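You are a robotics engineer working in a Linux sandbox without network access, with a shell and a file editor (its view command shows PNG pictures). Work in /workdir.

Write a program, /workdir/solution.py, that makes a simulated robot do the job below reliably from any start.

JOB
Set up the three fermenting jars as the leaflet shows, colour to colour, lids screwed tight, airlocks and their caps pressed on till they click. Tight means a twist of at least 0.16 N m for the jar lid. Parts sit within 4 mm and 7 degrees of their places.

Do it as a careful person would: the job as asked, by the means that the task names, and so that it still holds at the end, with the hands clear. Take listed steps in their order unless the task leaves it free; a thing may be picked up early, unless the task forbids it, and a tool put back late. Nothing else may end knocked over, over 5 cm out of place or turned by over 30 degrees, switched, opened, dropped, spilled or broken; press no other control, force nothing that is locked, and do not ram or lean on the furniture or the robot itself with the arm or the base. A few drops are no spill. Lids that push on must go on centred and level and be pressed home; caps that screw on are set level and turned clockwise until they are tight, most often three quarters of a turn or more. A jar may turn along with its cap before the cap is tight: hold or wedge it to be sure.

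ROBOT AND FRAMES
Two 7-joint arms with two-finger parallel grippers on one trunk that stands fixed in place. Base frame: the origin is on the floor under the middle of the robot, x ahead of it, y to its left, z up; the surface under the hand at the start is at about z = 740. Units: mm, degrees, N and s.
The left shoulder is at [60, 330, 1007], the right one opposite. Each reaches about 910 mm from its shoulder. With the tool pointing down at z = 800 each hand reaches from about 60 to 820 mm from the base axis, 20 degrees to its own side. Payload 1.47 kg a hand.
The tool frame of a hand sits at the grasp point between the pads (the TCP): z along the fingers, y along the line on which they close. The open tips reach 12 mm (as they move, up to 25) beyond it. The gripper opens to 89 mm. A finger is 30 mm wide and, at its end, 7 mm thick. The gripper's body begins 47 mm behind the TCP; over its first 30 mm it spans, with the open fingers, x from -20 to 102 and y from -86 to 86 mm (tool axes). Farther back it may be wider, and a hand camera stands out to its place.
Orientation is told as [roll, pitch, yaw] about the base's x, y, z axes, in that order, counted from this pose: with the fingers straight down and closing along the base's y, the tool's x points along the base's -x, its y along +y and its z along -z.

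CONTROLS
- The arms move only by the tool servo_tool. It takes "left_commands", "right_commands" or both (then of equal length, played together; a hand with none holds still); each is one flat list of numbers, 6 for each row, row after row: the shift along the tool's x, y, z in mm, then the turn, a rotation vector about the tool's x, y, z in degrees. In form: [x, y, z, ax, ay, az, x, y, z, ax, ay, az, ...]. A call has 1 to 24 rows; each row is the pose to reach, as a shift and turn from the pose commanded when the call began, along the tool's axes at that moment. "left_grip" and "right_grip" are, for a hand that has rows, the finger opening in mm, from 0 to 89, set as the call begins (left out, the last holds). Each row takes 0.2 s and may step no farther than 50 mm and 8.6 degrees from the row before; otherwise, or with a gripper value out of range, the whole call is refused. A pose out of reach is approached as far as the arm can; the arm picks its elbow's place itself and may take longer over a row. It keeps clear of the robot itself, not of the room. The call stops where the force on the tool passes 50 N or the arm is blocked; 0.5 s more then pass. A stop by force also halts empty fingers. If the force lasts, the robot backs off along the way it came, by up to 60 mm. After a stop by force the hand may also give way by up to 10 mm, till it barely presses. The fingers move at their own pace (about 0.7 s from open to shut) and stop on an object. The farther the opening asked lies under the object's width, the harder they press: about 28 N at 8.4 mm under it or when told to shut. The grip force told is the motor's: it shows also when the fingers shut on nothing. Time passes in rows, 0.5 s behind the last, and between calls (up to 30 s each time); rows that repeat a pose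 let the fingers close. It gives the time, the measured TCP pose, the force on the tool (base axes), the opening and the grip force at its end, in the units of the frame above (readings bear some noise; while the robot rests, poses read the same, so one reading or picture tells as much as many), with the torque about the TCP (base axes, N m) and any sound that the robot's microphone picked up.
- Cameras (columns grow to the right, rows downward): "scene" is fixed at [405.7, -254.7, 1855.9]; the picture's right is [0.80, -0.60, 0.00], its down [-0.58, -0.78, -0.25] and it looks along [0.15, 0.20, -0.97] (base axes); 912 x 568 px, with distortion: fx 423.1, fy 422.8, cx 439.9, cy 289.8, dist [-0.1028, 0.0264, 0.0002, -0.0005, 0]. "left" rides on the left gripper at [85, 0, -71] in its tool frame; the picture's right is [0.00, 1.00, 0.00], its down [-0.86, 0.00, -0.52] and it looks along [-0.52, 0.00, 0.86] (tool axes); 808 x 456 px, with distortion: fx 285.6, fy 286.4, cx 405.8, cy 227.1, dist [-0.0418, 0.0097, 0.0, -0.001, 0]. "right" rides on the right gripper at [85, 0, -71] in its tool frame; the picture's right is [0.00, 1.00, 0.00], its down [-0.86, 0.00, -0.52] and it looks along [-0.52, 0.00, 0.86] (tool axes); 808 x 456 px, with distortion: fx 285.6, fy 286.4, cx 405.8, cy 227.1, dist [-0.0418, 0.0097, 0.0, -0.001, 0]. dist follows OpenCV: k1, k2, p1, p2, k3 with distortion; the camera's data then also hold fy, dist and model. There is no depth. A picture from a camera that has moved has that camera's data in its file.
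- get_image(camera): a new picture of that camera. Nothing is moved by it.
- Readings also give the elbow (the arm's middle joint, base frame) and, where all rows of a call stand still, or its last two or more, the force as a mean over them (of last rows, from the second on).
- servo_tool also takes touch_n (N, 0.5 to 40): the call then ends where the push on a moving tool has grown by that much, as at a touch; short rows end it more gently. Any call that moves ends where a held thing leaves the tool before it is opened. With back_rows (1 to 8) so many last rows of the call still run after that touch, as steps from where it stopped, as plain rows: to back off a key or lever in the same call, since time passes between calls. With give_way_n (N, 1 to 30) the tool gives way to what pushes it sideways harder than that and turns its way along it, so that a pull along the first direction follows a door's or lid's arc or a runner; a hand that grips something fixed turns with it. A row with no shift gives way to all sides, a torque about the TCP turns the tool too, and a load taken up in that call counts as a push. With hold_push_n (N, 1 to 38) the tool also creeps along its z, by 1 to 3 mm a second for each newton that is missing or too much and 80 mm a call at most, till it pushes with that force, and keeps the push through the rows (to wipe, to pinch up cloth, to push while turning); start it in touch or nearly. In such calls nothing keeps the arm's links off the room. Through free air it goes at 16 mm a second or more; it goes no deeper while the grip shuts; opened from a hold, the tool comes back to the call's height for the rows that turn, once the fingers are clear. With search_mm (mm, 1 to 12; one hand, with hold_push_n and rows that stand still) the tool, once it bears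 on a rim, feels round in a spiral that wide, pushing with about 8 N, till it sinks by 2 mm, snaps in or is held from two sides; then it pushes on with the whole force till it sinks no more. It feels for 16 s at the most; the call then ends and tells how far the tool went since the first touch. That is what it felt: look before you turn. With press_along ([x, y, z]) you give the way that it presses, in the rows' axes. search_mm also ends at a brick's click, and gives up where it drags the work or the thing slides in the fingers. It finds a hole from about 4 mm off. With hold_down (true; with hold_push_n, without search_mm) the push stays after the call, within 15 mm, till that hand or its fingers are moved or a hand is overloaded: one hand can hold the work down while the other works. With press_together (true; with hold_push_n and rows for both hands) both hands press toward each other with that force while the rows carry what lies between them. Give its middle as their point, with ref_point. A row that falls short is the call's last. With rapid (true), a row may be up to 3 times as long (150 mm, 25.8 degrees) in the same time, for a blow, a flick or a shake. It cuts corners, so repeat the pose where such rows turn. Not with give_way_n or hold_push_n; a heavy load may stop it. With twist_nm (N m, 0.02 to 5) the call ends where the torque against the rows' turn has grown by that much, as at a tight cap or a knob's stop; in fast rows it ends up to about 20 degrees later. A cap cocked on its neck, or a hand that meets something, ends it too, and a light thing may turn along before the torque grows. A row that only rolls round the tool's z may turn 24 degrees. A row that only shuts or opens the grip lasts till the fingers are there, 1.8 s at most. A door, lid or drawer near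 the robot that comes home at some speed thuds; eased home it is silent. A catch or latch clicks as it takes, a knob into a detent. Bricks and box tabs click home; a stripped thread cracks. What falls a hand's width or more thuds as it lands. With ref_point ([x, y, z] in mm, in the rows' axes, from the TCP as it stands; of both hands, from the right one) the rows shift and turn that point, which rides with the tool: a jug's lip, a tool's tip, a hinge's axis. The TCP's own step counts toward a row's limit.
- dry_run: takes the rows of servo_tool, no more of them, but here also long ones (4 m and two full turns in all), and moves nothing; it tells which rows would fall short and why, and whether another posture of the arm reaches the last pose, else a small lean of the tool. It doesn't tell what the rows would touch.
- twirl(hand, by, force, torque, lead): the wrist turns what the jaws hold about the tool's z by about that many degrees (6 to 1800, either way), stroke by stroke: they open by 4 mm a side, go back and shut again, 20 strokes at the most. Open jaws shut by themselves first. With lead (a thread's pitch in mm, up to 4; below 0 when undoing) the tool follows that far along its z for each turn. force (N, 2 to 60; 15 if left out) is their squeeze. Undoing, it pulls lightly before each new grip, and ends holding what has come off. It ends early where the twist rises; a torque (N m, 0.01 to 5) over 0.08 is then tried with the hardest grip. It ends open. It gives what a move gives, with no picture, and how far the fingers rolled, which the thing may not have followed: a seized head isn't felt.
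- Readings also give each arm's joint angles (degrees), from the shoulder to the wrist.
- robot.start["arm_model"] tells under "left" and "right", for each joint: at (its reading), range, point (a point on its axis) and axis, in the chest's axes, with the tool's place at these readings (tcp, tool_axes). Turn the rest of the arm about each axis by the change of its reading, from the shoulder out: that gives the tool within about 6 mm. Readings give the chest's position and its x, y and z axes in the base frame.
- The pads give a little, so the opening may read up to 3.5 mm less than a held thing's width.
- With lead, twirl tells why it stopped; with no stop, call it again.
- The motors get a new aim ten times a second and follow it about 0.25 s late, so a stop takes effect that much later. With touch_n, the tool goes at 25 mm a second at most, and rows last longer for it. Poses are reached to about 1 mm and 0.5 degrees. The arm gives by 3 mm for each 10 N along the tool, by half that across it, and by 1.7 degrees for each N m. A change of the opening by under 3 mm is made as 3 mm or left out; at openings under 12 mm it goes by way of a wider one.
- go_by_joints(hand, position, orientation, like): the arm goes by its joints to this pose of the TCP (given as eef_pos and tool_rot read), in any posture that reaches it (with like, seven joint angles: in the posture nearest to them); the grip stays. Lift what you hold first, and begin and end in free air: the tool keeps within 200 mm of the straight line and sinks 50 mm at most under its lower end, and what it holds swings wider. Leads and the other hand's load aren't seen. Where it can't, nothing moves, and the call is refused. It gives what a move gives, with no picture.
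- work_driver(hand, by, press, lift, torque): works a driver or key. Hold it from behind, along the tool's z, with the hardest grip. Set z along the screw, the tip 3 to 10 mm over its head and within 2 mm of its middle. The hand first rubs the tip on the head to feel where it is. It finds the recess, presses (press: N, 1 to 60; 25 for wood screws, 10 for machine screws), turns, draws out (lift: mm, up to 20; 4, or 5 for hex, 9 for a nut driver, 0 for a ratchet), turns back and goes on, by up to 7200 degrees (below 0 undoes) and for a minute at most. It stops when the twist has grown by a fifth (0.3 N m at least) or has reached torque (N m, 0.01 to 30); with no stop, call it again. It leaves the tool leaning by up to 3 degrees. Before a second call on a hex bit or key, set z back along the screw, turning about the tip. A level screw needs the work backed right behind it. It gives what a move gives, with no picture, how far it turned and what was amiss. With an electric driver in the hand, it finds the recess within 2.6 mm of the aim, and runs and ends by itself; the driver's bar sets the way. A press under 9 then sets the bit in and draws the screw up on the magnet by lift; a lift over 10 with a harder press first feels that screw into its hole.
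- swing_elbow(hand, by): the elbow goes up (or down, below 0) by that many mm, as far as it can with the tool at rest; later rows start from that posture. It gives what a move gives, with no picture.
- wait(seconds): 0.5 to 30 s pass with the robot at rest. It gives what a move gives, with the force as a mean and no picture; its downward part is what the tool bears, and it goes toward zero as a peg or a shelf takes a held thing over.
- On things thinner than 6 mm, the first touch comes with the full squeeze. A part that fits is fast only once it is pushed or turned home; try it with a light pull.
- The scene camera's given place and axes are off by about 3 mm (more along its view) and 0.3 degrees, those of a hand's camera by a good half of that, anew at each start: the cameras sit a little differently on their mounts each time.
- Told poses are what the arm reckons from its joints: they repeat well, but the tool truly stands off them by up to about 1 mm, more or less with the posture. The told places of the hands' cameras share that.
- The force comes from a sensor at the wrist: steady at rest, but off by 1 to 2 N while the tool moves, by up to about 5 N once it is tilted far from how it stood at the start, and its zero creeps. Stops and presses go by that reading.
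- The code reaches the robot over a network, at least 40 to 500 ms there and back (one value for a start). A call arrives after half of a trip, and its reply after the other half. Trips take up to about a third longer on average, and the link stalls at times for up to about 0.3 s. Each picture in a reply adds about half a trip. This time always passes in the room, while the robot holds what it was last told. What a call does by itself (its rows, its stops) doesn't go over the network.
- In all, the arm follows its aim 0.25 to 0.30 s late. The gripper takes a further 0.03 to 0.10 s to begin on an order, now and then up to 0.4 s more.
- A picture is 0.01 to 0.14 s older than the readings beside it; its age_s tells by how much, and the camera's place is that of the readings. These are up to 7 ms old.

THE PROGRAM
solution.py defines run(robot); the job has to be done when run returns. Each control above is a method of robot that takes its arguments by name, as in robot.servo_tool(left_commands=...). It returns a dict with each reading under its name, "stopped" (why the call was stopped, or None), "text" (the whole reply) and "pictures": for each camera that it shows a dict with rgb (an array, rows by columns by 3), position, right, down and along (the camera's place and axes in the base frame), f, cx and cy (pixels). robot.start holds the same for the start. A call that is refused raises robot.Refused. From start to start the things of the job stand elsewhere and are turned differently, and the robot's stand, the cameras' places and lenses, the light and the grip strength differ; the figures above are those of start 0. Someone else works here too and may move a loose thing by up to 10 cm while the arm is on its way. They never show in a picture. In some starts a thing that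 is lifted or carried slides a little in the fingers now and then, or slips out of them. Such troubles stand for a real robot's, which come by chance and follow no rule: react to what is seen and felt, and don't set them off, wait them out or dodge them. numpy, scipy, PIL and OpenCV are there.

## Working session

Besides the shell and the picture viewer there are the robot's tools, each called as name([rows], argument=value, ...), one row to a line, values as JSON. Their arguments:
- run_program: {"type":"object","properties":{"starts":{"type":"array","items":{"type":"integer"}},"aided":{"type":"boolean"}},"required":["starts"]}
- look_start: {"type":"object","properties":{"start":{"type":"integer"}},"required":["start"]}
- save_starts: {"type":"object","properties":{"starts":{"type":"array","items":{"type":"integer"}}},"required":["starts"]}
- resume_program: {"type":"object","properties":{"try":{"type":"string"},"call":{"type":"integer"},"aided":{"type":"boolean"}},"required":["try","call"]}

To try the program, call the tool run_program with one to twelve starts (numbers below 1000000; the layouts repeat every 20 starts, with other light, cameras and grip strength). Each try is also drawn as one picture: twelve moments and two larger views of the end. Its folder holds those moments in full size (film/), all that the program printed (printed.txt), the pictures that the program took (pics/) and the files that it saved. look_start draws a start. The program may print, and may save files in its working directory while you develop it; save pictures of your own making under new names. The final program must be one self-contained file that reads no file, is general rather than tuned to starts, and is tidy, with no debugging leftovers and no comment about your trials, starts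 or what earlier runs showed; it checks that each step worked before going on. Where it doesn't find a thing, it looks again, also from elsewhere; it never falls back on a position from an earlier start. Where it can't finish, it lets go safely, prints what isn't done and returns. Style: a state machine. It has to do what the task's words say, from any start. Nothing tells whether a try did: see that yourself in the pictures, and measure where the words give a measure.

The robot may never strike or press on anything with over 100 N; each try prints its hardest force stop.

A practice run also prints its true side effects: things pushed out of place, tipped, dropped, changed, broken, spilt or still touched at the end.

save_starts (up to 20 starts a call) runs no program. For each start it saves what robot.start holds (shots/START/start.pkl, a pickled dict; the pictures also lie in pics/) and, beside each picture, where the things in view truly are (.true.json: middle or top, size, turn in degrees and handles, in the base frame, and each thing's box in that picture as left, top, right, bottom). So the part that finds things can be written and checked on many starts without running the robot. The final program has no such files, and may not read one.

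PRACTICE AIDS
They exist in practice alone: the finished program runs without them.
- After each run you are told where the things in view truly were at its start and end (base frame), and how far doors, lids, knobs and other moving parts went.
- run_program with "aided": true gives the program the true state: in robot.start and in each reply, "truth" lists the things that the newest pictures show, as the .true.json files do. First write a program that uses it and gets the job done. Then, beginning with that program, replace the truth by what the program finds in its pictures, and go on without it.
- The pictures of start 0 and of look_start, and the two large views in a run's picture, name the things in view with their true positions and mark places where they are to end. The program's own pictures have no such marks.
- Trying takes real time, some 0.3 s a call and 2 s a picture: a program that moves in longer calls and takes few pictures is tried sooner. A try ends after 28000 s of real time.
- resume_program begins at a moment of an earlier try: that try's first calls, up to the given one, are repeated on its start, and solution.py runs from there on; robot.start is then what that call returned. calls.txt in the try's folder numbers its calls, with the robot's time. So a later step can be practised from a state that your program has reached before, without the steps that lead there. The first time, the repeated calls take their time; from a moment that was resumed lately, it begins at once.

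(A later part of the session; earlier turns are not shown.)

```bash
cd /workdir; ls; cat build.sh; wc -l src/*; diff -r src /tmp/src_023 && echo same
```

```text
__pycache__
build.sh
dev
dump.py
pics
runs
shots
solution.py
src
start0
#!/bin/bash
# build.sh [dev [skip steps]]
cd /workdir
cat src/[a-g]_*.py > solution.py
if [ "$1" = dev ]; then echo -e "\n\nSKIP_STEPS = [$2]" >> solution.py; cat dev/footer.py >> solution.py; fi
python3 -m py_compile solution.py && python3 -m pyflakes solution.py 2>/dev/null; wc -l solution.py
   117 src/a_base.py
   273 src/b_shapes.py
   421 src/c_vision.py
   242 src/d_world.py
   378 src/e_arm.py
   257 src/f_plan.py
   479 src/g_job.py
  2167 total
same
```

```bash
cd /workdir; cat src/a_base* src/b_shapes*
```

```text
"""Sets up three fermenting jars as the leaflet shows.

The job is a state machine (class Job). It surveys the table with the hand cameras, calibrates
them on what it has found, and works through the leaflet: jars, weights, lids, airlock cups,
bells, caps, slate and tamper. Each part is looked at, picked, checked in the hand, fitted and
checked in its place. Parts that no single grip can take to their place are first set down nearer.

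Units are mm, degrees and N. Poses are 4 x 4 matrices in the base frame.
"""
import itertools
from collections import Counter, namedtuple
from contextlib import suppress
from dataclasses import dataclass
from functools import cache, cached_property

import cv2
import numpy as np
from scipy.spatial.transform import Rotation

TABLE = 740.0
UP = np.array([0.0, 0.0, 1.0])
TOOL_DOWN = np.diag([-1.0, 1.0, -1.0])


class Trouble(Exception):
    """A step did not go as planned."""


# ---------------------------------------------------------------- geometry

def turn(vector):
    return Rotation.from_rotvec(np.asarray(vector, float), degrees=True).as_matrix()


def turn_vector(matrix):
    return Rotation.from_matrix(matrix).as_rotvec(degrees=True)


def orthogonal(matrix):
    left, _, right = np.linalg.svd(matrix)
    return left @ right


def pose(place=(0, 0, 0), axes=None):
    result = np.eye(4)
    result[:3, 3] = place
    if axes is not None:
        result[:3, :3] = axes
    return result


def upright(place, yaw=0.0):
    return pose(place, turn(UP * yaw))


def inverse(frame):
    return pose(-frame[:3, :3].T @ frame[:3, 3], frame[:3, :3].T)


def apply(frame, points):
    return np.asarray(points, float) @ frame[:3, :3].T + frame[:3, 3]


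def shifted(frame, by):
    return pose(frame[:3, 3] + by, frame[:3, :3])


def nudged(frame, step):
    """The frame after a shift and a turn (six numbers) along its own axes."""
    return frame @ pose(step[:3], turn(step[3:]))


def turned_about(frame, point, yaw):
    return upright(point, yaw) @ pose(-point) @ frame


def step_between(start, end):
    change = inverse(start) @ end
    return np.r_[change[:3, 3], turn_vector(change[:3, :3])]


def norm(vectors):
    return np.linalg.norm(vectors, axis=-1)


def unit(vectors):
    return vectors / np.maximum(norm(vectors), 1e-9)[..., None]


def wrap(angle, period=360.0):
    return (angle + period / 2) % period - period / 2


def heading(vector):
    return np.degrees(np.arctan2(vector[..., 1], vector[..., 0]))


def towards(angle):
    return np.array([np.cos(np.radians(angle)), np.sin(np.radians(angle)), 0.0])


def angle_between(first, second):
    return np.degrees(np.arccos(np.clip(np.sum(unit(first) * unit(second), -1), -1, 1)))


def swing(start, end):
    """The smallest turn that takes one direction to another, as a rotation vector."""
    return unit(np.cross(start, end)) * angle_between(start, end)


def tool_axes(yaw, lean=(0, 0, 0)):
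    return turn(lean) @ turn(UP * yaw) @ TOOL_DOWN


def yaw_and_lean(axes):
    lean = swing(-UP, axes[:, 2])
    return heading(-(turn(-lean) @ axes)[:, 0]), lean


# ---------------------------------------------------------------- shapes

# A solid is a rectangle (core: its half sizes) widened by a radius that varies with the height.
Solid = namedtuple("Solid", "profile core centre glass")
Spots = namedtuple("Spots", "colour points low high", defaults=[-2, 2])


def turned(*profile, glass=False):
    return Solid(np.array(profile, float), np.zeros(2), np.zeros(2), glass)


def block(size, low, high, corner=0.5, centre=(0, 0), glass=False):
    return Solid(np.array([(corner, low), (corner, high)], float), np.array(size) / 2 - corner,
                 np.array(centre, float), glass)


def circle(radius, height, centre=(0, 0)):
    return Solid(np.array([(radius, height)], float), np.zeros(2), np.array(centre, float), False)


def oblong(size, height, centre=(0, 0)):
    return Solid(np.array([(0.5, height)]), np.array(size) / 2 - 0.5, np.array(centre, float), False)


def dots(radius, height, count=6):
    return [radius * towards(angle) + UP * height for angle in np.arange(count) * 360 / count]


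def rims(solid, spacing):
    """Points and tangents along the level edges of a solid."""
    for radius, height in solid.profile:
        middle = np.r_[solid.centre, height]
        core = np.r_[solid.core, 0]
        count = 4 * int(np.clip(round(1.6 * radius / spacing), 1 if core.any() else 3, 10))
        for angle in (np.arange(count if radius > 2 else 0) + 0.5) * 360 / count:
            out = towards(angle)
            yield middle + np.sign(out) * core + radius * out, np.cross(UP, out)
        for angle in (0, 90, 180, 270):
            out, along = towards(angle), towards(angle + 90)
            half = abs(along @ core)
            count = int(2 * half / spacing + 0.5)
            for share in (np.arange(count) + 0.5) / max(count, 1) * 2 - 1:
                yield middle + out * (abs(out @ core) + radius) + along * half * share, along


def flanks(solid, eye, spacing):
    """Points and tangents along the sides of a solid's silhouette, as seen from the eye."""
    corners = list(itertools.product((-1, 1), repeat=2)) if solid.core.any() else [(0, 0)]
    for (low_radius, low), (high_radius, high) in zip(solid.profile, solid.profile[1:]):
        count = int((high - low) / spacing + 0.5)
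        shares = (np.arange(count)[:, None] + 0.5) / max(count, 1)
        for corner in corners if count else ():
            middle = np.r_[solid.centre + solid.core * corner, 0]
            radius = low_radius + (high_radius - low_radius) * (eye[2] - low) / (high - low)
            distance = norm((eye - middle)[:2])
            for side in (-1, 1) if abs(radius) < distance else ():
                out = towards(heading(eye - middle) + side * np.degrees(np.arccos(radius / distance)))
                if np.all(out[:2] * corner >= 0):
                    start = middle + low_radius * out + UP * low
                    line = middle + high_radius * out + UP * high - start
                    yield start + shares * line, np.tile(unit(line), (count, 1))


class Shape:
    """Solids, coloured spots and further edges on them (marks).

    Spots may name the range of elevations (as sines) from which they show.
    The rest is how it is laid out on the table, the falls are turns in which it may come to lie.
    The landings are how it may be set down; a flat shape drops back to its rest from a slant.
    The period is the smallest turn about its z after which it looks the same, 0 if it is round.
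    A smooth shape shows no edges but its silhouette. Lying on the table, its scores need a gain.
    """

    def __init__(self, solids, spots, marks=(), rest=np.eye(4), falls=(), flat=False, period=0,
                 smooth=False, gain=1.0, spacing=4.0):
        self.solids, self.rest, self.period = solids, rest, period
        self.smooth, self.gain, self.spacing = smooth, gain, spacing
        self.spots = [Spots(colour, np.array(points, float), *sines) for colour, points, *sines in spots]
        edges = [edge for solid in (*solids, *marks) for edge in rims(solid, spacing)]
        self.points, self.tangents = np.array(edges).transpose(1, 0, 2)
        self.middle = (self.points.min(0) + self.points.max(0)) / 2
        self.size = norm(self.points - self.middle).max()
        self.falls = [self.resting(turn(fall)) for fall in falls]
        self.landings = [rest] + [self.resting(turn((0, tilt, 0))) for tilt in (25, 50, 90) if flat]

    def resting(self, axes):
        """The pose with given axes in which it touches a table, with its middle over the origin."""
        return pose(-np.r_[(axes @ self.middle)[:2], (self.points @ axes[2]).min()], axes)

    @cached_property
    def slants(self):
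        """Poses in which it may be propped against something."""
        slants = [self.resting(turn((0, tilt, 0)) @ turn(UP * yaw)) for tilt in range(18, 163, 18)
                  for yaw in np.linspace(0, self.period, max(1, self.period // 30), endpoint=False)]
        return [slant for slant in slants if self.credit(slant)]

    def credit(self, frame):
        """By what the score of a pose is multiplied; by nothing if it is tipped beyond any fall."""
        if self.tipped(frame) > 20 + max(map(self.tipped, self.falls), default=0):
            return 0.0
        return self.gain if apply(frame, self.middle)[2] < TABLE + 0.9 * self.middle[2] else 1.0

    def tipped(self, frame):
        """By how much it leans otherwise than it was laid out."""
        return abs(angle_between(frame[2, :3], UP) - angle_between(self.rest[2, :3], UP))

    def spots_from(self, direction):
        return [spots[:2] for spots in self.spots if spots.low <= unit(direction)[2] <= spots.high]

    def edges(self, eye):
        sides = [side for solid in self.solids for side in flanks(solid, eye, self.spacing)]
        return [np.concatenate(parts) for parts in zip((self.points, self.tangents), *sides)]

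    def hides(self, points):
        hidden = np.zeros(points.shape[:-1], bool)
        height = points[..., 2]
        for solid in self.solids:
            if not solid.glass:
                radii, heights = solid.profile.T
                out = (np.abs(points[..., :2] - solid.centre) - solid.core).clip(0)
                hidden |= ((norm(out) < np.interp(height, heights, radii) - 0.3)
                           & (height > heights[0] + 0.1) & (height < heights[-1] - 0.1))
        return hidden

    def distance(self, points):
        """How far points lie outside the shape; below zero within it."""
        distance = np.inf
        for solid in self.solids:
            radii, heights = solid.profile.T
            out = norm((np.abs(points[..., :2] - solid.centre) - solid.core).clip(0)) - radii.max()
            over = np.maximum(heights[0] - points[..., 2], points[..., 2] - heights[-1])
            own = np.hypot(out.clip(0), over.clip(0)) + np.minimum(np.maximum(out, over), 0)
            distance = np.minimum(distance, own)
        return distance


ON_SIDE, UPSIDE_DOWN = (0, 90, 0), (0, 180, 0)
COLOURS = ("green", "purple", "orange")
FILLINGS = {"green": "cabbage", "purple": "beetroot", "orange": "carrot"}
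POCKETS = {"green": -76.0, "purple": 0.0, "orange": 76.0}
SLOT, HOLE = -138.0, 136.3

STAND = Shape(
    [block((334, 88.3), 0, 29.5, centre=(0, -4.9))],
    [(colour, [(POCKETS[colour] + x, -40, 30) for x in (-16, 0, 16)])
     for colour in ("purple", "green", "orange")]
    + [("brown", [(x, y, 30) for x in (-160, -114, 114, 160) for y in (-35, 28)])],
    [*(oblong((58.4, 58.4), 29.5, (x, 0)) for x in POCKETS.values()),
     *(oblong((48, 10), 29.8, (x, -40)) for x in POCKETS.values()),
     oblong((42, 22.2), 29.5, (SLOT, 0)), circle(16.7, 29.5, (HOLE, 0))],
    period=360, spacing=8)
RACK = Shape(
    [block((194.5, 43.2), 0, 15.5)], [("shade", [(x, 0, 14) for x in (-70, 0, 70)])],
    [circle(5.2, 15.5, (x, 0)) for x in (-70, 0, 70)], period=180, spacing=7)
LEAFLET = Shape([block((420, 2), 0, 300)], [], rest=pose((0, 0, 2), turn((-30, 0, 0))),
                period=360, spacing=12)
WEIGHT = Shape(
    [turned((18, 1.5), (18, 9)), turned((6.9, 9), (6.9, 23.7))],
    [("stone", dots(12, 10) + [(0, 0, 24)])], falls=[(0, 127, 0)], flat=True, spacing=3)
BELL = Shape(
    [turned((9.4, 0), (9.4, 30.6))],
    [("white", dots(3.5, 31), 0.5), ("white", [(0, 0, z) for z in range(5, 26, 4)], -0.7, 0.7),
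     ("white", dots(8, 0, 3), -2, -0.7), ("black", dots(2.5, 0, 9), -2, -0.6)],
    [circle(6.3, 0), circle(9.4, 27.3), circle(9.4, 28.3)], falls=[ON_SIDE, UPSIDE_DOWN], spacing=3)
SLATE = Shape(
    [block((39.6, 19.8), 0, 21.8), block((45.6, 5.8), 22.3, 59.8)],
    [("black", [(x, 0, z) for x in (-15, 0, 15) for z in (30, 54)])],
    falls=[ON_SIDE, (100, 0, 0)], period=180)
TAMPER = Shape(
    [turned((14.8, 0), (14.8, 35.5), (9, 46)), turned((9, 46), (9, 97.7)),
     turned((9, 97.7), (12, 104), (12, 110.3), (8, 117))],
    [("walnut", [(0, 0, z) for z in (10, 30, 55, 80, 105)])], falls=[(0, 92, 0)], smooth=True)


def jar_shape(colour):
    return Shape(
        [block((50, 50), 6, 45.5, 3.5), block((55.5, 55.5), 0, 59.3, 9, glass=True),
         turned((23.2, 67), (23.2, 76), glass=True)],
        [(FILLINGS[colour], list(itertools.product((-18, 18), (-18, 18), (14, 28, 42))))],
        [circle(20, 75)], falls=[ON_SIDE], period=90, gain=1.45, spacing=5)


def lid_shape(colour):
    return Shape([turned((26, 0), (26, 14.8)), turned((9, 14.8), (9, 22.5))],
                 [(colour, dots(19, 14.5, 8)), ("black", [(0, 0, 20)])],
                 [circle(4.8, 22.5), circle(23.7, 0)], falls=[ON_SIDE, UPSIDE_DOWN], flat=True)


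def cup_shape(colour):
    return Shape(
        [turned((4.2, 0), (4.2, 10)), turned((6.8, 10), (6.8, 21.8)),
         turned((6.8, 21.8), (16.8, 26.7), (16.8, 71.8))],
        [(colour, [(0, 0, z) for z in (4, 10, 16, 22, 46)] + dots(11, 27, 4) + dots(11, 68, 4))],
        [circle(16.8, 64)], rest=pose((-36, 0, 17), turn(ON_SIDE)), falls=[UPSIDE_DOWN], spacing=3)


def cap_shape(colour):
    return Shape([turned((19.7, 0), (19.7, 11.5))], [(colour, dots(14, 12) + [(0, 0, 12)])],
                 [circle(17.3, 0)], falls=[ON_SIDE, UPSIDE_DOWN], flat=True, spacing=3)


class Thing:
    def __init__(self, name, shape):
        self.name, self.shape = name, shape
        self.pose, self.score = None, 0.0
        self.refuted = []

    @property
    def middle(self):
        return apply(self.pose, self.shape.middle)

    @property
    def tipped(self):
        return self.shape.tipped(self.pose)

    @property
    def fallen(self):
        return self.tipped > 45

    def distance(self, points):
        return self.shape.distance(apply(inverse(self.pose), points))

    def trust(self, frame):
        """How much a fit counts; less for each one that leant as much, or that way, and proved wrong."""
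        axes = [wrong[:3, 2] for wrong in self.refuted if norm(frame[:3, 3] - wrong[:3, 3]) < 30]
        return 0.84 ** sum(int(abs(frame[2, 2] - axis[2]) < 0.3) + int(frame[:3, 2] @ axis > 0.9)
                           for axis in axes)


# ---------------------------------------------------------------- the hand

CAMERA_MOUNT = pose((85, 0, -70.5), turn((0, -31.1, 0)) @ turn((0, 0, 90)))


def fingertip(opening):
    """How far the fingers reach beyond the TCP."""
    return np.sqrt(55 ** 2 - (opening - 17) ** 2 / 4) - 29.8


def prism(across, corners):
    """The corners (2 x 2 x 2 x 3) of a piece with four given corners in the tool's y and z."""
    return np.array([[(x, *corner) for corner in corners] for x in across], float).reshape(2, 2, 2, 3)


def box(across, along, deep):
    return prism(across, list(itertools.product(along, deep)))


def finger_pieces(opening):
    half, tip = opening / 2, fingertip(opening)
    elbow = (57 + opening / 3, -28 - opening * 0.42)
    pieces = [box((-15, 15), (half, half + 7), (tip - 13, tip)),
              box((-15, 15), (half, half + 13), (tip - 37, tip - 13)),
              box((-12, 12), (half + 2, half + 20), (tip - 58, tip - 37)),
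              prism((-10, 10), [(half + 6, tip - 50), (half + 20, tip - 38), (15, -80), elbow])]
    return pieces + [piece * (1, -1, 1) for piece in pieces]


BODY_PIECES = [box((-22, 33), (-38, 38), (-65, -45)), box((-38, 38), (-56, 56), (-150, -65)),
               box((-57, -30), (-18, 18), (-115, -78)), box((33, 116), (-18, 18), (-100, -58))]


def skin(piece, spacing):
    """Points all over the surface of a piece."""
    shares = [np.linspace(0, 1, 2 + int(norm(np.diff(piece, axis=axis)).max() / spacing))
              for axis in range(3)]
    weights = [np.stack([1 - share, share], 1) for share in shares]
    lattice = np.einsum("ia,jb,kc,abcd->ijkd", *weights, piece)
    outer = np.ones(lattice.shape[:3], bool)
    outer[1:-1, 1:-1, 1:-1] = False
    return lattice[outer]
```

```bash
cd /workdir; cat src/c_vision*
```

```text
# ---------------------------------------------------------------- pictures

# Colours relative to the table's: a stretch in log(red / green) and log(blue / green), how far
# a colour may lie from it, and the range of its log brightness.
PALETTE = {
    "table": ((-0.02, -0.04), (0.0, 0.04), 0.04, (-0.4, 0.3)),
    "green": ((-0.68, -0.33), (-0.38, -0.05), 0.12, (-1.6, 0.3)),
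    "purple": ((0.32, 0.85), (0.12, 0.60), 0.11, (-1.6, 0.3)),
    "orange": ((0.50, -0.62), (0.24, -0.22), 0.09, (-0.9, 0.4)),
    "cabbage": ((-0.23, -0.22), (-0.15, 0.00), 0.05, (-0.7, 0.5)),
    "beetroot": ((0.15, 0.22), (0.90, 0.60), 0.13, (-1.8, -0.25)),
    "carrot": ((0.15, -0.12), (0.42, -0.60), 0.10, (-0.9, 0.3)),
    "brown": ((0.11, -0.04), (0.20, -0.18), 0.05, (-0.8, 0.1)),
    "walnut": ((0.26, -0.03), (0.40, -0.22), 0.08, (-1.6, -0.3)),
    "stone": ((-0.06, 0.11), (-0.10, 0.18), 0.035, (-0.5, 0.5)),
    "white": ((-0.11, 0.23), (-0.15, 0.29), 0.04, (0.05, 1.0)),
    "black": ((-0.12, 0.25), (0.00, 0.05), 0.18, (-4.0, -0.6)),
    "shade": ((0.00, 0.00), (0.25, -0.25), 0.20, (-4.0, -0.6)),
}
SIGHT_STEPS = np.cumsum(np.linspace(1.2, 12, 26))
STILL = np.zeros((1, 3))
ON_TABLE = np.array([8, 8, 0.01, 0.01, 0.01, 15])
FREE = np.array([6, 6, 4, 8, 8, 12])
MOUNT_SLACK = np.array([1.5, 1.5, 3.0, 0.2, 0.2, 0.2])


def sample(image, pixels):
    """The image at pixels (rows x columns x 2), interpolated."""
    return cv2.remap(image, pixels.astype(np.float32), None, cv2.INTER_LINEAR)


class Camera:
    """What has been learnt about a camera: how it sits on its mount, and the table's colour."""

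    def __init__(self):
        self.error = np.zeros(6)
        self.table_colours = []


class Shot:
    """A picture from a hand's camera."""

    def __init__(self, picture, camera, opening):
        self.camera, self.picture = camera, picture
        axes = np.transpose([picture[name] for name in ("right", "down", "along")])
        self.told = pose(picture["position"], orthogonal(axes))
        self.tones = self.rgb() @ np.float32([[0.3, 0.8, 0.4], [0.5, -0.8, 0.4], [0.2, 0, -0.8]])
        self.recalibrate()
        self.clear = self.mask_hand(opening)
        self.note_table()
        self.likeness = {}

    def rgb(self):
        return cv2.GaussianBlur(self.picture["rgb"].astype(np.float32), (0, 0), 0.7)

    def recalibrate(self):
        self.pose = nudged(self.told, self.camera.error)
        self.place = self.pose[:3, 3]

    def through_lens(self, local):
        picture = self.picture
        k1, k2, p1, p2, k3 = picture["dist"]
        depth = np.maximum(local[..., 2], 0.35 * norm(local) + 1e-6)
        x, y = local[..., 0] / depth, local[..., 1] / depth
        square = x * x + y * y
        scale = 1 + square * (k1 + square * (k2 + square * k3))
        return np.stack(
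            [picture["cx"] + picture["f"] * (x * scale + 2 * p1 * x * y + p2 * (square + 2 * x * x)),
             picture["cy"] + picture["fy"] * (y * scale + p1 * (square + 2 * y * y) + 2 * p2 * x * y)],
            -1)

    def project(self, points):
        return self.through_lens((points - self.place) @ self.pose[:3, :3])

    def slopes(self, points):
        """How the pixels of points move with them (points x 2 x 3)."""
        moved = self.project(points[:, None] + 0.1 * np.eye(3)) - self.project(points)[:, None]
        return 10 * moved.transpose(0, 2, 1)

    def mask_hand(self, opening):
        mask = np.zeros(self.tones.shape[:2], np.uint8)
        mask[3:-24, 3:-3] = 1
        for piece in finger_pieces(opening):
            pixels = self.through_lens(apply(inverse(CAMERA_MOUNT), skin(piece, 30)))
            cv2.fillConvexPoly(mask, cv2.convexHull(pixels.round().astype(np.int32)), 0)
        return cv2.erode(mask, np.ones((7, 7), np.uint8)).astype(bool)

    def covered(self, shape, frame):
        corners = cv2.convexHull(self.project(apply(frame, shape.points)).round().astype(np.int32))
        return cv2.fillConvexPoly(np.zeros(self.clear.shape, np.uint8), corners, 1)

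    def without(self, things):
        """The pixels that show neither the hand nor one of the things."""
        return np.uint8(self.clear & (sum(self.covered(thing.shape, thing.pose) for thing in things) == 0))

    def at(self, image, pixels):
        """The image at the nearest pixels; those outside count as its border."""
        columns = pixels[..., 0].round().clip(0, image.shape[1] - 1).astype(int)
        rows = pixels[..., 1].round().clip(0, image.shape[0] - 1).astype(int)
        return image[rows, columns]

    def note_table(self):
        pixels = self.project(table_grid((300, 800), (-450, 450), 10).reshape(-1, 3))
        colours = self.at(self.rgb(), pixels[self.at(self.clear, pixels)])
        if len(colours) > 600:
            self.camera.table_colours.append(np.median(colours, 0))

    @cached_property
    def shades(self):
        """Each pixel's colour and brightness, relative to the table around it."""
        logs = np.log((self.rgb() + 6) / np.float32(np.median(self.camera.table_colours, 0) + 6))
        red, blue, bright = logs[..., 0] - logs[..., 1], logs[..., 2] - logs[..., 1], logs.mean(2)
        table = ((np.hypot(red, blue) < 0.08) & self.clear).astype(np.float32)[::4, ::4]
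        around = (cv2.GaussianBlur(bright[::4, ::4] * table, (0, 0), 10)
                  / (cv2.GaussianBlur(table, (0, 0), 10) + 0.01))
        return np.float16([red, blue, bright - cv2.resize(around, bright.shape[::-1])])

    def colour(self, name):
        """How much each pixel looks like a colour of the palette, from 0 to 255."""
        if name not in self.likeness:
            start, end, width, (dark, light) = PALETTE[name]
            red, blue, bright = np.float32(self.shades)
            red, blue, line = red - start[0], blue - start[1], np.float32(end) - np.float32(start)
            share = ((red * line[0] + blue * line[1]) / (line @ line)).clip(0, 1)
            off = ((red - share * line[0]) ** 2 + (blue - share * line[1]) ** 2) / width ** 2
            off += ((bright - bright.clip(dark, light)) / 0.15) ** 2
            self.likeness[name] = np.uint8(255 * np.exp(-off / 2) * self.clear)
        return self.likeness[name]

    def shows(self, colour, points):
        """How much of a colour shows at points, from 0 to 1."""
        return self.at(self.colour(colour), self.project(points)) / 255

    @cached_property
    def grain(self):
        """The direction of the edges near each pixel as a doubled angle, by their strength."""
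        sharp = self.tones - cv2.GaussianBlur(self.tones, (0, 0), 3)
        across, down = (cv2.Sobel(sharp, cv2.CV_32F, *order) / 8 for order in ((1, 0), (0, 1)))
        xx, yy, xy = (across * across).sum(2), (down * down).sum(2), (across * down).sum(2)
        xx, yy, xy = (cv2.GaussianBlur(part, (0, 0), 1.0) for part in (xx, yy, xy))
        grain = np.stack([xx - yy, 2 * xy], 2) / (xx + yy + 4)[..., None]
        return np.float16(cv2.GaussianBlur(grain, (0, 0), 0.8) * self.clear[..., None])

    def find_edges(self, pixels, normals, reach):
        """How far along each normal the nearest clear edge lies (pixels), and its strength."""
        steps = np.arange(-2 * reach - 3, 2 * reach + 3.5) / 2
        tones = sample(self.tones, pixels[:, None] + normals[:, None] * steps[:, None])
        change, steps = norm(tones[:, 2:] - tones[:, :-2]), steps[2:-2]
        before, middle, after = change[:, :-2], change[:, 1:-1], change[:, 2:]
        strength = np.where((middle >= before) & (middle >= after), middle ** 2 / (middle ** 2 + 25), 0)
        best = np.argmax(strength * middle ** 0.5 * np.exp(-(steps / reach) ** 2), 1)
        chosen = np.arange(len(pixels)), best
        fine = (after - before) / np.maximum(4 * middle - 2 * (before + after), 1e-6)
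        return steps[best] + 0.5 * fine[chosen].clip(-0.5, 0.5), strength[chosen]


def table_grid(xs, ys, spacing, height=TABLE):
    return np.stack(np.meshgrid(np.arange(*xs, spacing), np.arange(*ys, spacing), [height],
                                indexing="ij"), -1)[:, :, 0].astype(float)


# ---------------------------------------------------------------- matching shapes to pictures

Outline = namedtuple("Outline", "points pixels normals share")


def in_sight(shot, points, others):
    """Which points neither the hand nor one of the other things hides."""
    seen = shot.at(shot.clear, shot.project(points))
    rays = unit(shot.place - points)
    for other in others:
        offsets = other.middle - points
        along = np.sum(offsets * rays, 1)
        near = seen & (norm(offsets - along.clip(0)[:, None] * rays) < other.shape.size)
        if near.any():
            spread = along[near, None] + np.linspace(-1, 1, 24) * other.shape.size
            steps = np.hstack([np.tile(SIGHT_STEPS[:8], (near.sum(), 1)), spread.clip(2)])
            probes = points[near, None] + rays[near, None] * steps[..., None]
            seen[near] = ~other.shape.hides(apply(inverse(other.pose), probes)).any(1)
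    return seen


def outline(shot, shape, frame, others=()):
    """The edges that a shape shows in a picture, and what share of them isn't hidden."""
    eye = apply(inverse(frame), shot.place)
    points, tangents = shape.edges(eye)
    steps = np.r_[SIGHT_STEPS, -SIGHT_STEPS[:3 * shape.smooth]]
    facing = ~shape.hides(points[:, None] + unit(eye - points)[:, None] * steps[:, None]).any(1)
    points, tangents = apply(frame, points[facing]), tangents[facing] @ frame[:3, :3].T
    seen = in_sight(shot, points, others)
    points, tangents = points[seen], tangents[seen]
    pixels = shot.project(points)
    along = unit(shot.project(points + 0.2 * tangents) - pixels)
    return Outline(points, pixels, along[:, ::-1] * (1, -1), seen.mean())


def worth(shot, shape, frame, others=()):
    """How good a look a picture gives of a shape: whole and near is best."""
    middle = apply(frame, shape.middle)
    points = apply(frame, shape.points[::max(1, len(shape.points) // 24)])
    return in_sight(shot, points, others).mean() ** 2 / max(norm(middle - shot.place), 200) ** 2


def best_shots(shots, shape, frame, others, count):
    values = np.array([worth(shot, shape, frame, others) for shot in shots])
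    return [shots[i] for i in np.argsort(-values)[:count] if values[i] > 0.2 * values.max()]


def edge_scores(shots, shape, frame, others, shifts=STILL):
    """How well the edges match, from 0 to 1, for a shape shifted in a number of ways."""
    edges, count = np.zeros(len(shifts)), 20
    for shot in shots:
        line = outline(shot, shape, frame, others)
        pixels = line.pixels + np.einsum("pij,sj->spi", shot.slopes(line.points), shifts)
        x, y = line.normals.T
        edges += np.einsum("spi,pi->s", shot.at(shot.grain, pixels), np.c_[x * x - y * y, 2 * x * y])
        count += len(x)
    return np.maximum(edges / count, 0)


def scores(shots, shape, frame, others, shifts=STILL):
    """How well edges and colours match together."""
    colours, count = np.zeros(len(shifts)), 1
    for shot in shots:
        for colour, points in shape.spots_from(apply(inverse(frame), shot.place) - shape.middle):
            points = apply(frame, points)
            points = points[in_sight(shot, points, others)]
            colours += shot.shows(colour, points + shifts[:, None]).sum(1)
            count += len(points)
    edges = edge_scores(shots, shape, frame, others, shifts)
    return shape.credit(frame) * edges * np.sqrt(colours / count + 0.02)


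def snap(thing, shots, others):
    """Shifts and turns a thing a little on the table, to where its edges are sharpest."""
    shifts = table_grid((-7, 7.1), (-7, 7.1), 0.7, 0).reshape(-1, 3)
    yaws = sorted(range(-12, 13, 2), key=abs) if thing.shape.period or thing.pose[2, 2] < 0.99 else [0]
    frames = [turned_about(thing.pose, thing.middle, yaw) for yaw in yaws]
    table, counts = np.zeros((len(frames), len(shifts))), np.full((len(frames), 1), 20)
    for (index, frame), shot in itertools.product(enumerate(frames), shots):
        line = outline(shot, thing.shape, frame, others)
        if len(line.points):
            pixels = line.pixels + np.einsum("pij,sj->spi", shot.slopes(line.points), shifts)
            across, along = (norm(sample(shot.tones, pixels + step) - sample(shot.tones, pixels - step)) ** 2
                             for step in (0.7 * line.normals, line.normals[:, ::-1] * (0.7, -0.7)))
            table[index] += ((across - along) / (across + along + 36)).sum(1)
            counts[index] += len(line.points)
    table = table / counts - 0.001 * norm(shifts)
    turn_index, shift_index = np.unravel_index(table.argmax(), table.shape)
    thing.pose = shifted(frames[turn_index], shifts[shift_index])
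    adjust([(thing, shots, ON_TABLE)], others, reaches=(2, 1.5, 1.5))


def adjust(looks, others, cameras=(), axes=np.eye(3), reaches=(5, 3, 2, 1.5, 1.5)):
    """Moves things, and the given cameras on their mounts, till the edges fit the pictures.

    A look is a thing, its shots and how far it may shift and turn along the given axes.
    """
    slack = np.concatenate([look[2] for look in looks] + [MOUNT_SLACK] * len(cameras))
    total = np.concatenate([np.zeros(6 * len(looks))] + [camera.error for camera in cameras])
    for reach in reaches:
        normal, pull = np.diag(1 / slack ** 2), -total / slack ** 2
        for index, (thing, shots, _) in enumerate(looks):
            for shot in shots:
                line = outline(shot, thing.shape, thing.pose, [o for o in others if o is not thing])
                if len(line.points) < 6:
                    continue
                offsets, strength = shot.find_edges(line.pixels, line.normals, reach)
                weights = strength / (1 + (2.5 * offsets / reach) ** 2) / (0.5 * reach) ** 2
                slopes = np.einsum("pi,pij->pj", line.normals, shot.slopes(line.points))
                rows = leverage(line.points, slopes, thing.middle, axes)
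                columns = 6 * index + np.arange(6)
                if shot.camera in cameras:
                    rows = np.c_[rows, -leverage(line.points, slopes, shot.place, shot.pose[:3, :3])]
                    columns = np.r_[columns, 6 * (len(looks) + cameras.index(shot.camera)) + np.arange(6)]
                normal[np.ix_(columns, columns)] += (rows.T * weights) @ rows
                pull[columns] += rows.T @ (weights * offsets)
        steps = np.linalg.solve(normal, pull)
        total += steps
        for (thing, _, _), step in zip(looks, steps.reshape(-1, 6)):
            about = pose(thing.middle, axes)
            thing.pose = nudged(about, step) @ inverse(about) @ thing.pose
        for camera, error in zip(cameras, total[6 * len(looks):].reshape(-1, 6)):
            camera.error = error.copy()
        for shot in {shot for look in looks for shot in look[1]}:
            shot.recalibrate()


def leverage(points, slopes, centre, axes):
    return np.c_[slopes @ axes, np.radians(np.cross(points - centre, slopes)) @ axes]


def resting_turns(shape, rest, step):
    """The yaws at which a resting shape looks different, so that its ends move by a step."""
    period = shape.period if abs(rest[2, 2]) > 0.99 else 360
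    count = max(1, int(np.radians(period) * shape.size / step))
    return np.arange(count) * period / count


class Chart:
    """What the shots show of an area of the table, where no known thing is in the way."""

    CELL = 4

    def __init__(self, shots, area, known):
        self.shots, self.open = shots, [shot.without(known) for shot in shots]
        self.grid = table_grid(*area, self.CELL)
        self.sights, self.shares = {}, {}

    def sight(self, level):
        """For each shot the pixels of the grid at a height, and how much each of them counts."""
        if level not in self.sights:
            points = (self.grid + UP * level).astype(np.float32)
            self.sights[level] = []
            for shot, mask in zip(self.shots, self.open):
                pixels = shot.project(points).astype(np.float32)
                near = sample(mask, pixels) * (350 / norm(points - shot.place).clip(300)) ** 3
                self.sights[level].append((shot, pixels, near.astype(np.float32)))
        return self.sights[level]

    def share(self, colour, height):
        """How much of a colour shows at each place of the grid, at some height over the table."""
        level = 14 * round(height / 14)
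        if (colour, level) not in self.shares:
            sights = self.sight(level)
            total = sum(near * sample(shot.colour(colour), pixels) for shot, pixels, near in sights)
            share = total / 255 / (0.1 + sum(near for _, _, near in sights))
            self.shares[colour, level] = cv2.GaussianBlur(share, (0, 0), 0.7)
        return self.shares[colour, level]

    def pattern(self, colour, points):
        """For each place of the grid, the share of a colour at points given relative to it."""
        total = 0.0
        for x, y, height in points:
            shift = np.float32([[1, 0, round(-y / self.CELL)], [0, 1, round(-x / self.CELL)]])
            total += cv2.warpAffine(self.share(colour, height), shift, self.grid.shape[1::-1],
                                    flags=cv2.INTER_NEAREST)
        return total / len(points)

    def seeds(self, shape, rest, count, within=None):
        """The places where a resting shape's colours show best: with table around, or within a mask."""
        outward = np.array(dots(1, 0, 12))
        extents = apply(rest, shape.points) @ outward.T
        around = (apply(rest, shape.points)[extents.argmax(0)] + 10 * outward) * (1, 1, 0)
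        under = apply(rest, 0.8 * shape.points[::8] + 0.2 * shape.middle) * (1, 1, 0)
        peaks = 0.0
        for yaw in resting_turns(shape, rest, 10):
            frame = upright(0, yaw)
            shares = [self.pattern(colour, apply(frame @ rest, points)) + 0.02
                      for colour, points in shape.spots_from(rest[2, :3])]
            footprint = within if within is not None else (
                self.pattern("table", apply(frame, around)) * (1 - self.pattern("table", apply(frame, under))))
            peaks = np.maximum(peaks, np.prod(shares, 0) ** (1 / len(shares)) * footprint)
        peaks[:6] = peaks[-6:] = peaks[:, :6] = peaks[:, -6:] = 0
        found, least = [], max(0.3 * peaks.max(), 0.015)
        while len(found) < count and peaks.max() > least:
            found.append(self.grid[np.unravel_index(peaks.argmax(), peaks.shape)])
            peaks[norm(self.grid - found[-1]) < 16] = 0
        return found

    def bare_around(self, shape, frame):
        """How much of what borders on a shape is table, and not more of the same thing."""
        bare, count = 0.0, 1
        for shot, mask in zip(self.shots, self.open):
            inner, outer = (cv2.dilate(shot.covered(shape, frame), np.ones((size, size))) for size in (5, 13))
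            border = (outer > inner) & (mask > 0)
            bare, count = bare + shot.colour("table")[border].sum() / 255, count + border.sum()
        return bare / count

    def table_area(self):
        """The ranges in x and y over which the table shows."""
        table = self.share("table", 0) > 0.5
        return np.array([np.array(places[count > 0.25 * count.max()][[0, -1]]) for places, count in
                         ((self.grid[:, 0, 0], table.sum(1)), (self.grid[0, :, 1], table.sum(0)))])


def match(shots, shape, rest, place, others, slack=ON_TABLE, radius=15.0, spacing=2.5):
    """Scores and poses of the best fits of a shape that rests near a place, one for each way round."""
    frames = [upright(place, yaw) @ rest for yaw in resting_turns(shape, rest, 2.5 * spacing)]
    shots = best_shots(shots, shape, frames[0], others, 3)
    if not shots:
        return
    frames.sort(key=lambda frame: -colour_share(shots, shape, frame))
    shifts = table_grid((-radius, radius + 1), (-radius, radius + 1), spacing, 0).reshape(-1, 3)
    table = np.array([scores(shots, shape, frame, others, shifts) for frame in frames[:16]])
    turn_index, shift_index = np.unravel_index(table.argmax(), table.shape)
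    trial = Thing("trial", shape)
    trial.pose = shifted(frames[turn_index], shifts[shift_index])
    for _ in range(2 if abs(rest[2, 2]) < 0.2 else 1):
        adjust([(trial, shots, slack)], others)
        yield scores(shots, shape, trial.pose, others)[0], trial.pose
        trial.pose = turned_about(trial.pose, trial.middle, 180)


def tumble(shots, shape, frame, others):
    """The score and pose of the best fit that ever smaller turns about a shape's axes lead to."""
    trial, best = Thing("trial", shape), (0.0, frame)
    shots = best_shots(shots, shape, frame, others, 4)
    shifts = np.array(list(itertools.product(range(-9, 10, 3), repeat=3)), float)
    for angle in (90, 45, 22, 11):
        fits = [best]
        for axis in (*np.eye(3), *-np.eye(3), np.zeros(3)):
            frame = best[1] @ pose(shape.middle, turn(angle * axis)) @ pose(-shape.middle)
            trial.pose = shifted(frame, shifts[scores(shots, shape, frame, others, shifts).argmax()])
            adjust([(trial, shots, FREE)], others)
            fits.append((scores(shots, shape, trial.pose, others)[0], trial.pose))
        best = max(fits, key=lambda fit: fit[0])
    return best


def colour_share(shots, shape, frame):
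    return sum(shot.shows(colour, apply(frame, points)).sum()
               for shot in shots for colour, points in shape.spots_from(frame[2, :3]))


def share_at(shots, colour, points):
    """How much of a colour the shots show at points, on average."""
    return (sum(shot.shows(colour, points) for shot in shots)
            / (0.5 + sum(shot.at(shot.clear, shot.project(points)).astype(int) for shot in shots)))
```

```bash
cd /workdir; cat src/d_world*
```

```text
# ---------------------------------------------------------------- what is where

FOUND = 0.2     # the least score of a thing that is there
SHARP = 0.45    # the edge score that tells so even where glare hides its colour
MOVED_BY = 130.0
NEARLY_STILL = np.array([2, 2, 0.01, 0.01, 0.01, 1])
IN_POCKET = np.array([0.5, 0.5, 0.3, 0.01, 0.01, 2])
IN_PLACE = np.array([1, 1, 0.5, 1, 1, 2])


def square(centre, reach):
    return np.array([(middle - reach, middle + reach) for middle in centre[:2]])


class World:
    """The things of the job, as far as they have been found."""

    def __init__(self):
        self.leaflet, self.rack = Thing("leaflet", LEAFLET), Thing("rack", RACK)
        self.stand = Thing("stand", STAND)
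        self.jars = [Thing(FILLINGS[c] + " jar", jar_shape(c)) for c in COLOURS]
        self.weights = [Thing("weight", WEIGHT) for _ in COLOURS]
        self.lids = [Thing(c + " lid", lid_shape(c)) for c in COLOURS]
        self.cups = [Thing(c + " airlock", cup_shape(c)) for c in COLOURS]
        self.bells = [Thing("bell", BELL) for _ in COLOURS]
        self.caps = [Thing(c + " cap", cap_shape(c)) for c in COLOURS]
        self.slate, self.tamper = Thing("slate", SLATE), Thing("tamper", TAMPER)
        self.parts = [*self.jars, *self.weights, *self.lids, *self.cups, *self.bells, *self.caps,
                      self.slate, self.tamper]
        self.things = [self.leaflet, self.stand, self.rack, *self.parts]
        self.on_stand = []
        self.table = np.array([(150.0, 1150.0), (-900.0, 900.0)])

    def known(self, *besides):
        return [thing for thing in self.things if thing.pose is not None and thing not in besides]

    def loose(self, *besides):
        return self.known(self.leaflet, self.stand, self.rack, *self.on_stand, *besides)

    def missing(self):
        return [thing for thing in (self.stand, *self.parts) if thing.pose is None]

    def seek_leaflet(self, shots):
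        """Finds the leaning sheet as a gap in the table's colour, and then by its edges."""
        sheet = apply(LEAFLET.rest, [(x, 0, z) for x in np.linspace(-195, 195, 7) for z in (15, 50, 150)])
        before = [(x, -20, 0) for x in np.linspace(-200, 200, 9)]
        beside = [(x, 0, 0) for x in (-260, -235, 235, 260)]
        places = table_grid(*(self.table - [(0, 100), (-180, 180)]), 15).reshape(-1, 3)

        def table_at(points, yaw):
            return share_at(shots, "table", places[:, None] + apply(upright(0, yaw), points)).mean(1)

        yaws = np.arange(-120, -59, 6)
        shares = np.array([(1 - table_at(sheet, yaw)) ** 3 * table_at(before, yaw)
                           * (0.3 + table_at(beside, yaw)) for yaw in yaws])
        offers = []
        for _ in range(3):
            yaw_index, place_index = np.unravel_index(shares.argmax(), shares.shape)
            place, yaw = places[place_index], yaws[yaw_index]
            shares[:, norm(places - place) < 50] = 0
            for reach in (32, 12):
                shifts = table_grid(*square((0, 0), reach), reach / 8, 0).reshape(-1, 3)
                turns = yaw + np.linspace(-1, 1, 9) * reach / 4
                table = np.array([edge_scores(shots, LEAFLET, upright(place, angle) @ LEAFLET.rest, [], shifts)
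                                  for angle in turns])
                yaw_index, shift_index = np.unravel_index(table.argmax(), table.shape)
                place, yaw = place + shifts[shift_index], turns[yaw_index]
            offers.append((table.max(), upright(place, yaw) @ LEAFLET.rest))
        score, frame = max(offers, key=lambda offer: offer[0])
        if score > 1.5 * FOUND:
            self.leaflet.pose = frame

    def seek(self, things, shots, area=None, spare=3, fallen=False):
        """Gives those things that have no place the best free ones that the shots show.

        They are sought as they were laid out, or however they may have fallen.
        """
        things = [thing for thing in things if thing.pose is None]
        if not things:
            return
        limits = self.table + (-40 * fallen, 40 * fallen)
        chart = Chart(shots, limits if area is None else area.clip(*limits.T[..., None]), self.known())
        offers = []
        for shape, count in Counter(thing.shape for thing in things).items():
            stances = [shape.rest, *(shape.falls if fallen else ())]
            fits = [fit for stance in stances for place in chart.seeds(shape, stance, count + spare)
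                    for fit in match(shots, shape, stance, place, self.known())]
            fits += self.propped_fits(shape, chart) if fallen else []
            for score, frame in (fit for fit in fits if fit[0] > FOUND):
                rank = score * (chart.bare_around(shape, frame) ** 2 if fallen else 1)
                offers += [(rank * thing.trust(frame), score, frame, thing)
                           for thing in things if thing.shape is shape]
        for _, score, frame, thing in sorted(offers, key=lambda offer: -offer[0]):
            if thing.pose is None and self.is_free(thing.shape, frame):
                thing.pose, thing.score = frame, score

    def propped_fits(self, shape, chart):
        """Scores and poses of a shape where it may lean on another thing."""
        others = self.known()
        for slant in shape.slants:
            for place in chart.seeds(shape, slant, 2):
                if any(other.distance(place + 10 * UP) < shape.size for other in others):
                    for score, frame in match(chart.shots, shape, slant, place, others, FREE):
                        points = apply(frame, shape.points)
                        if self.clearance(points[None])[0] < 12 and points[:, 2].min() > TABLE - 3:
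                            yield 0.75 * score, frame

    def seek_perched(self, part, shots):
        """Seeks a part on the stand, however it may lie there, and takes a better fit than it has."""
        shape, others = part.shape, self.known(part)
        chart = Chart(shots, square(self.stand.middle, 210), self.known(self.stand, part))
        over = self.stand.distance(chart.grid + 5 * UP) < 10
        stances = [shifted(stance, UP * height) for height in (16, 30)
                   for stance in (shape.rest, *shape.falls, *shape.slants[::2])]
        fits = [fit for stance in stances for place in chart.seeds(shape, stance, 2, over)
                for fit in match(shots, shape, stance, place, others, FREE)]
        best = max(1.4 * FOUND, 0 if part.pose is None else part.score * part.trust(part.pose))
        for _, start in sorted(fits, key=lambda fit: -fit[0] * part.trust(fit[1]))[:5]:
            score, frame = tumble(shots, shape, start, others)
            if score * part.trust(frame) > best and self.is_free(shape, frame, self.stand, part):
                best, part.pose, part.score = score * part.trust(frame), frame, score

    def seek_all(self, shots):
        if self.leaflet.pose is None:
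            self.seek_leaflet(shots)
        self.seek([self.stand], shots)
        for spare in (2, 5, 9):
            self.seek([self.rack, *self.parts], shots, spare=spare)

    def is_free(self, shape, frame, *besides):
        """Whether a shape could be at a pose: over the table and not within another thing."""
        points = apply(frame, np.vstack([0.35 * shape.points + 0.65 * shape.middle, shape.middle]))
        foot = np.r_[points[-1, :2], TABLE + 5]
        return norm(foot[:2] - foot[:2].clip(*self.table.T)) < 10 and all(
            other.distance(np.vstack([points, foot]) if other is self.stand else points).min() > 0
            for other in self.known(*besides))

    def calibrate(self, shots):
        """Fits the things near a camera and its place on its mount together."""
        looks = [(thing, [shot for shot in shots if norm(thing.middle - shot.place) < 420], ON_TABLE)
                 for thing in self.known(self.leaflet, *self.on_stand)]
        adjust(looks, self.known(), [shots[0].camera], reaches=(3, 3, 2, 2, 1.5, 1.5))
        for shot in shots:
            shot.recalibrate()

    def measure(self, thing, shots, slack=ON_TABLE, axes=np.eye(3)):
        """Fits a thing anew where it is thought to be. Tells whether it is there."""
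        before, others = thing.pose, self.known(thing)
        adjust([(thing, shots, slack)], others, axes=axes)
        thing.score = scores(shots, thing.shape, thing.pose, others)[0]
        found = thing.score > FOUND or edge_scores(shots, thing.shape, thing.pose, others)[0] > SHARP
        if not found:
            thing.pose = before
        elif thing is self.stand:
            self.carry_along(before)
        return found

    def carry_along(self, before):
        """Moves the parts on the stand as the stand has moved from an earlier pose."""
        for part in self.on_stand:
            part.pose = self.stand.pose @ inverse(before) @ part.pose

    def follow(self, thing, shots):
        """Finds a loose thing where it was or where it has been moved. Tells whether it did."""
        found, before = self.measure(thing, shots), thing.pose
        if found or thing.tipped > 10:
            return found
        area = square(thing.middle, MOVED_BY + thing.shape.size)
        riders = self.on_stand if thing is self.stand else []
        poses = [rider.pose for rider in riders]
        for unknown in (thing, *riders):
            unknown.pose = None
        self.seek([thing], shots, area)
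        found = thing.pose is not None
        if not found:
            thing.pose = before
        for rider, frame in zip(riders, poses):
            rider.pose = thing.pose @ inverse(before) @ frame
        return found

    def locate(self, support, shots):
        """Measures the stand, and a part on it. Tells whether one of them is where it was."""
        found, height = self.measure(self.stand, shots, NEARLY_STILL), support.pose[2, 3]
        if support is not self.stand and self.measure(support, shots, IN_POCKET):
            found, support.pose[2, 3] = True, height
        return found

    def sits(self, part, shots, *besides):
        """Whether the shots show a part on the stand where it should be, and upright."""
        self.measure(self.stand, shots, NEARLY_STILL)
        trial, others = Thing("trial", part.shape), self.known(part, *besides)
        trial.pose = part.pose
        adjust([(trial, shots, IN_PLACE)], others)
        part.score = scores(shots, part.shape, trial.pose, others)[0]
        return (part.score > 0.75 * FOUND and norm(trial.middle - part.middle) < 3
                and angle_between(trial.pose[:3, 2], UP) < 4)

    def shows_well(self, shot, thing):
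        return worth(shot, thing.shape, thing.pose, self.known(thing)) > 0.5 / 330 ** 2

    def refresh(self, shot, *besides):
        """Keeps track of the loose things that a picture shows well."""
        for thing in self.known(self.leaflet, *self.on_stand, *besides):
            if self.shows_well(shot, thing):
                self.follow(thing, [shot])

    def review(self, shots, area):
        """Forgets the loose parts that no longer show, and seeks the missing ones, fallen or not."""
        for part in self.loose():
            good = [shot for shot in shots if self.shows_well(shot, part)]
            if len(good) > 1 and not self.measure(part, good):
                part.pose = None
        self.seek(self.missing(), shots, area, spare=6, fallen=True)

    def clearance(self, points, *besides):
        """How far each set of points stays from the things, up to 30 mm."""
        flat = points.reshape(-1, 3)
        distances = np.full(len(flat), 30.0)
        for thing in self.known(*besides):
            extent = apply(thing.pose, thing.shape.points)
            near = np.flatnonzero(flat[:, 2] < extent[:, 2].max() + 30)
            for axis in (0, 1):
                near = near[abs(flat[near, axis] - thing.middle[axis]) < thing.shape.size + 30]
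            margin = 12 if thing is self.leaflet else 0
            distances[near] = np.minimum(distances[near], thing.distance(flat[near]) - margin)
        return distances.reshape(points.shape[:-1]).min(-1)

    def roof(self, points, *besides):
        """The height at which points pass over everything, even if it has been moved a little."""
        roof = np.full(len(points), TABLE + 30)
        for thing in self.known(self.leaflet, *besides):
            top = apply(thing.pose, thing.shape.points)[:, 2].max()
            near = norm(points[:, :2] - thing.middle[:2]) < thing.shape.size + 80
            roof[near] = roof[near].clip(top + 14)
        if self.leaflet.pose is not None:
            ground = upright(self.leaflet.pose[:3, 3], heading(self.leaflet.pose[:3, 0]))
            x, y, _ = apply(inverse(ground), points).T
            slope = np.where(abs(x) < 245, TABLE + ((y + 25) * np.tan(np.radians(60))).clip(0, 290), 0)
            roof = np.maximum(roof, slope)
        return roof
```

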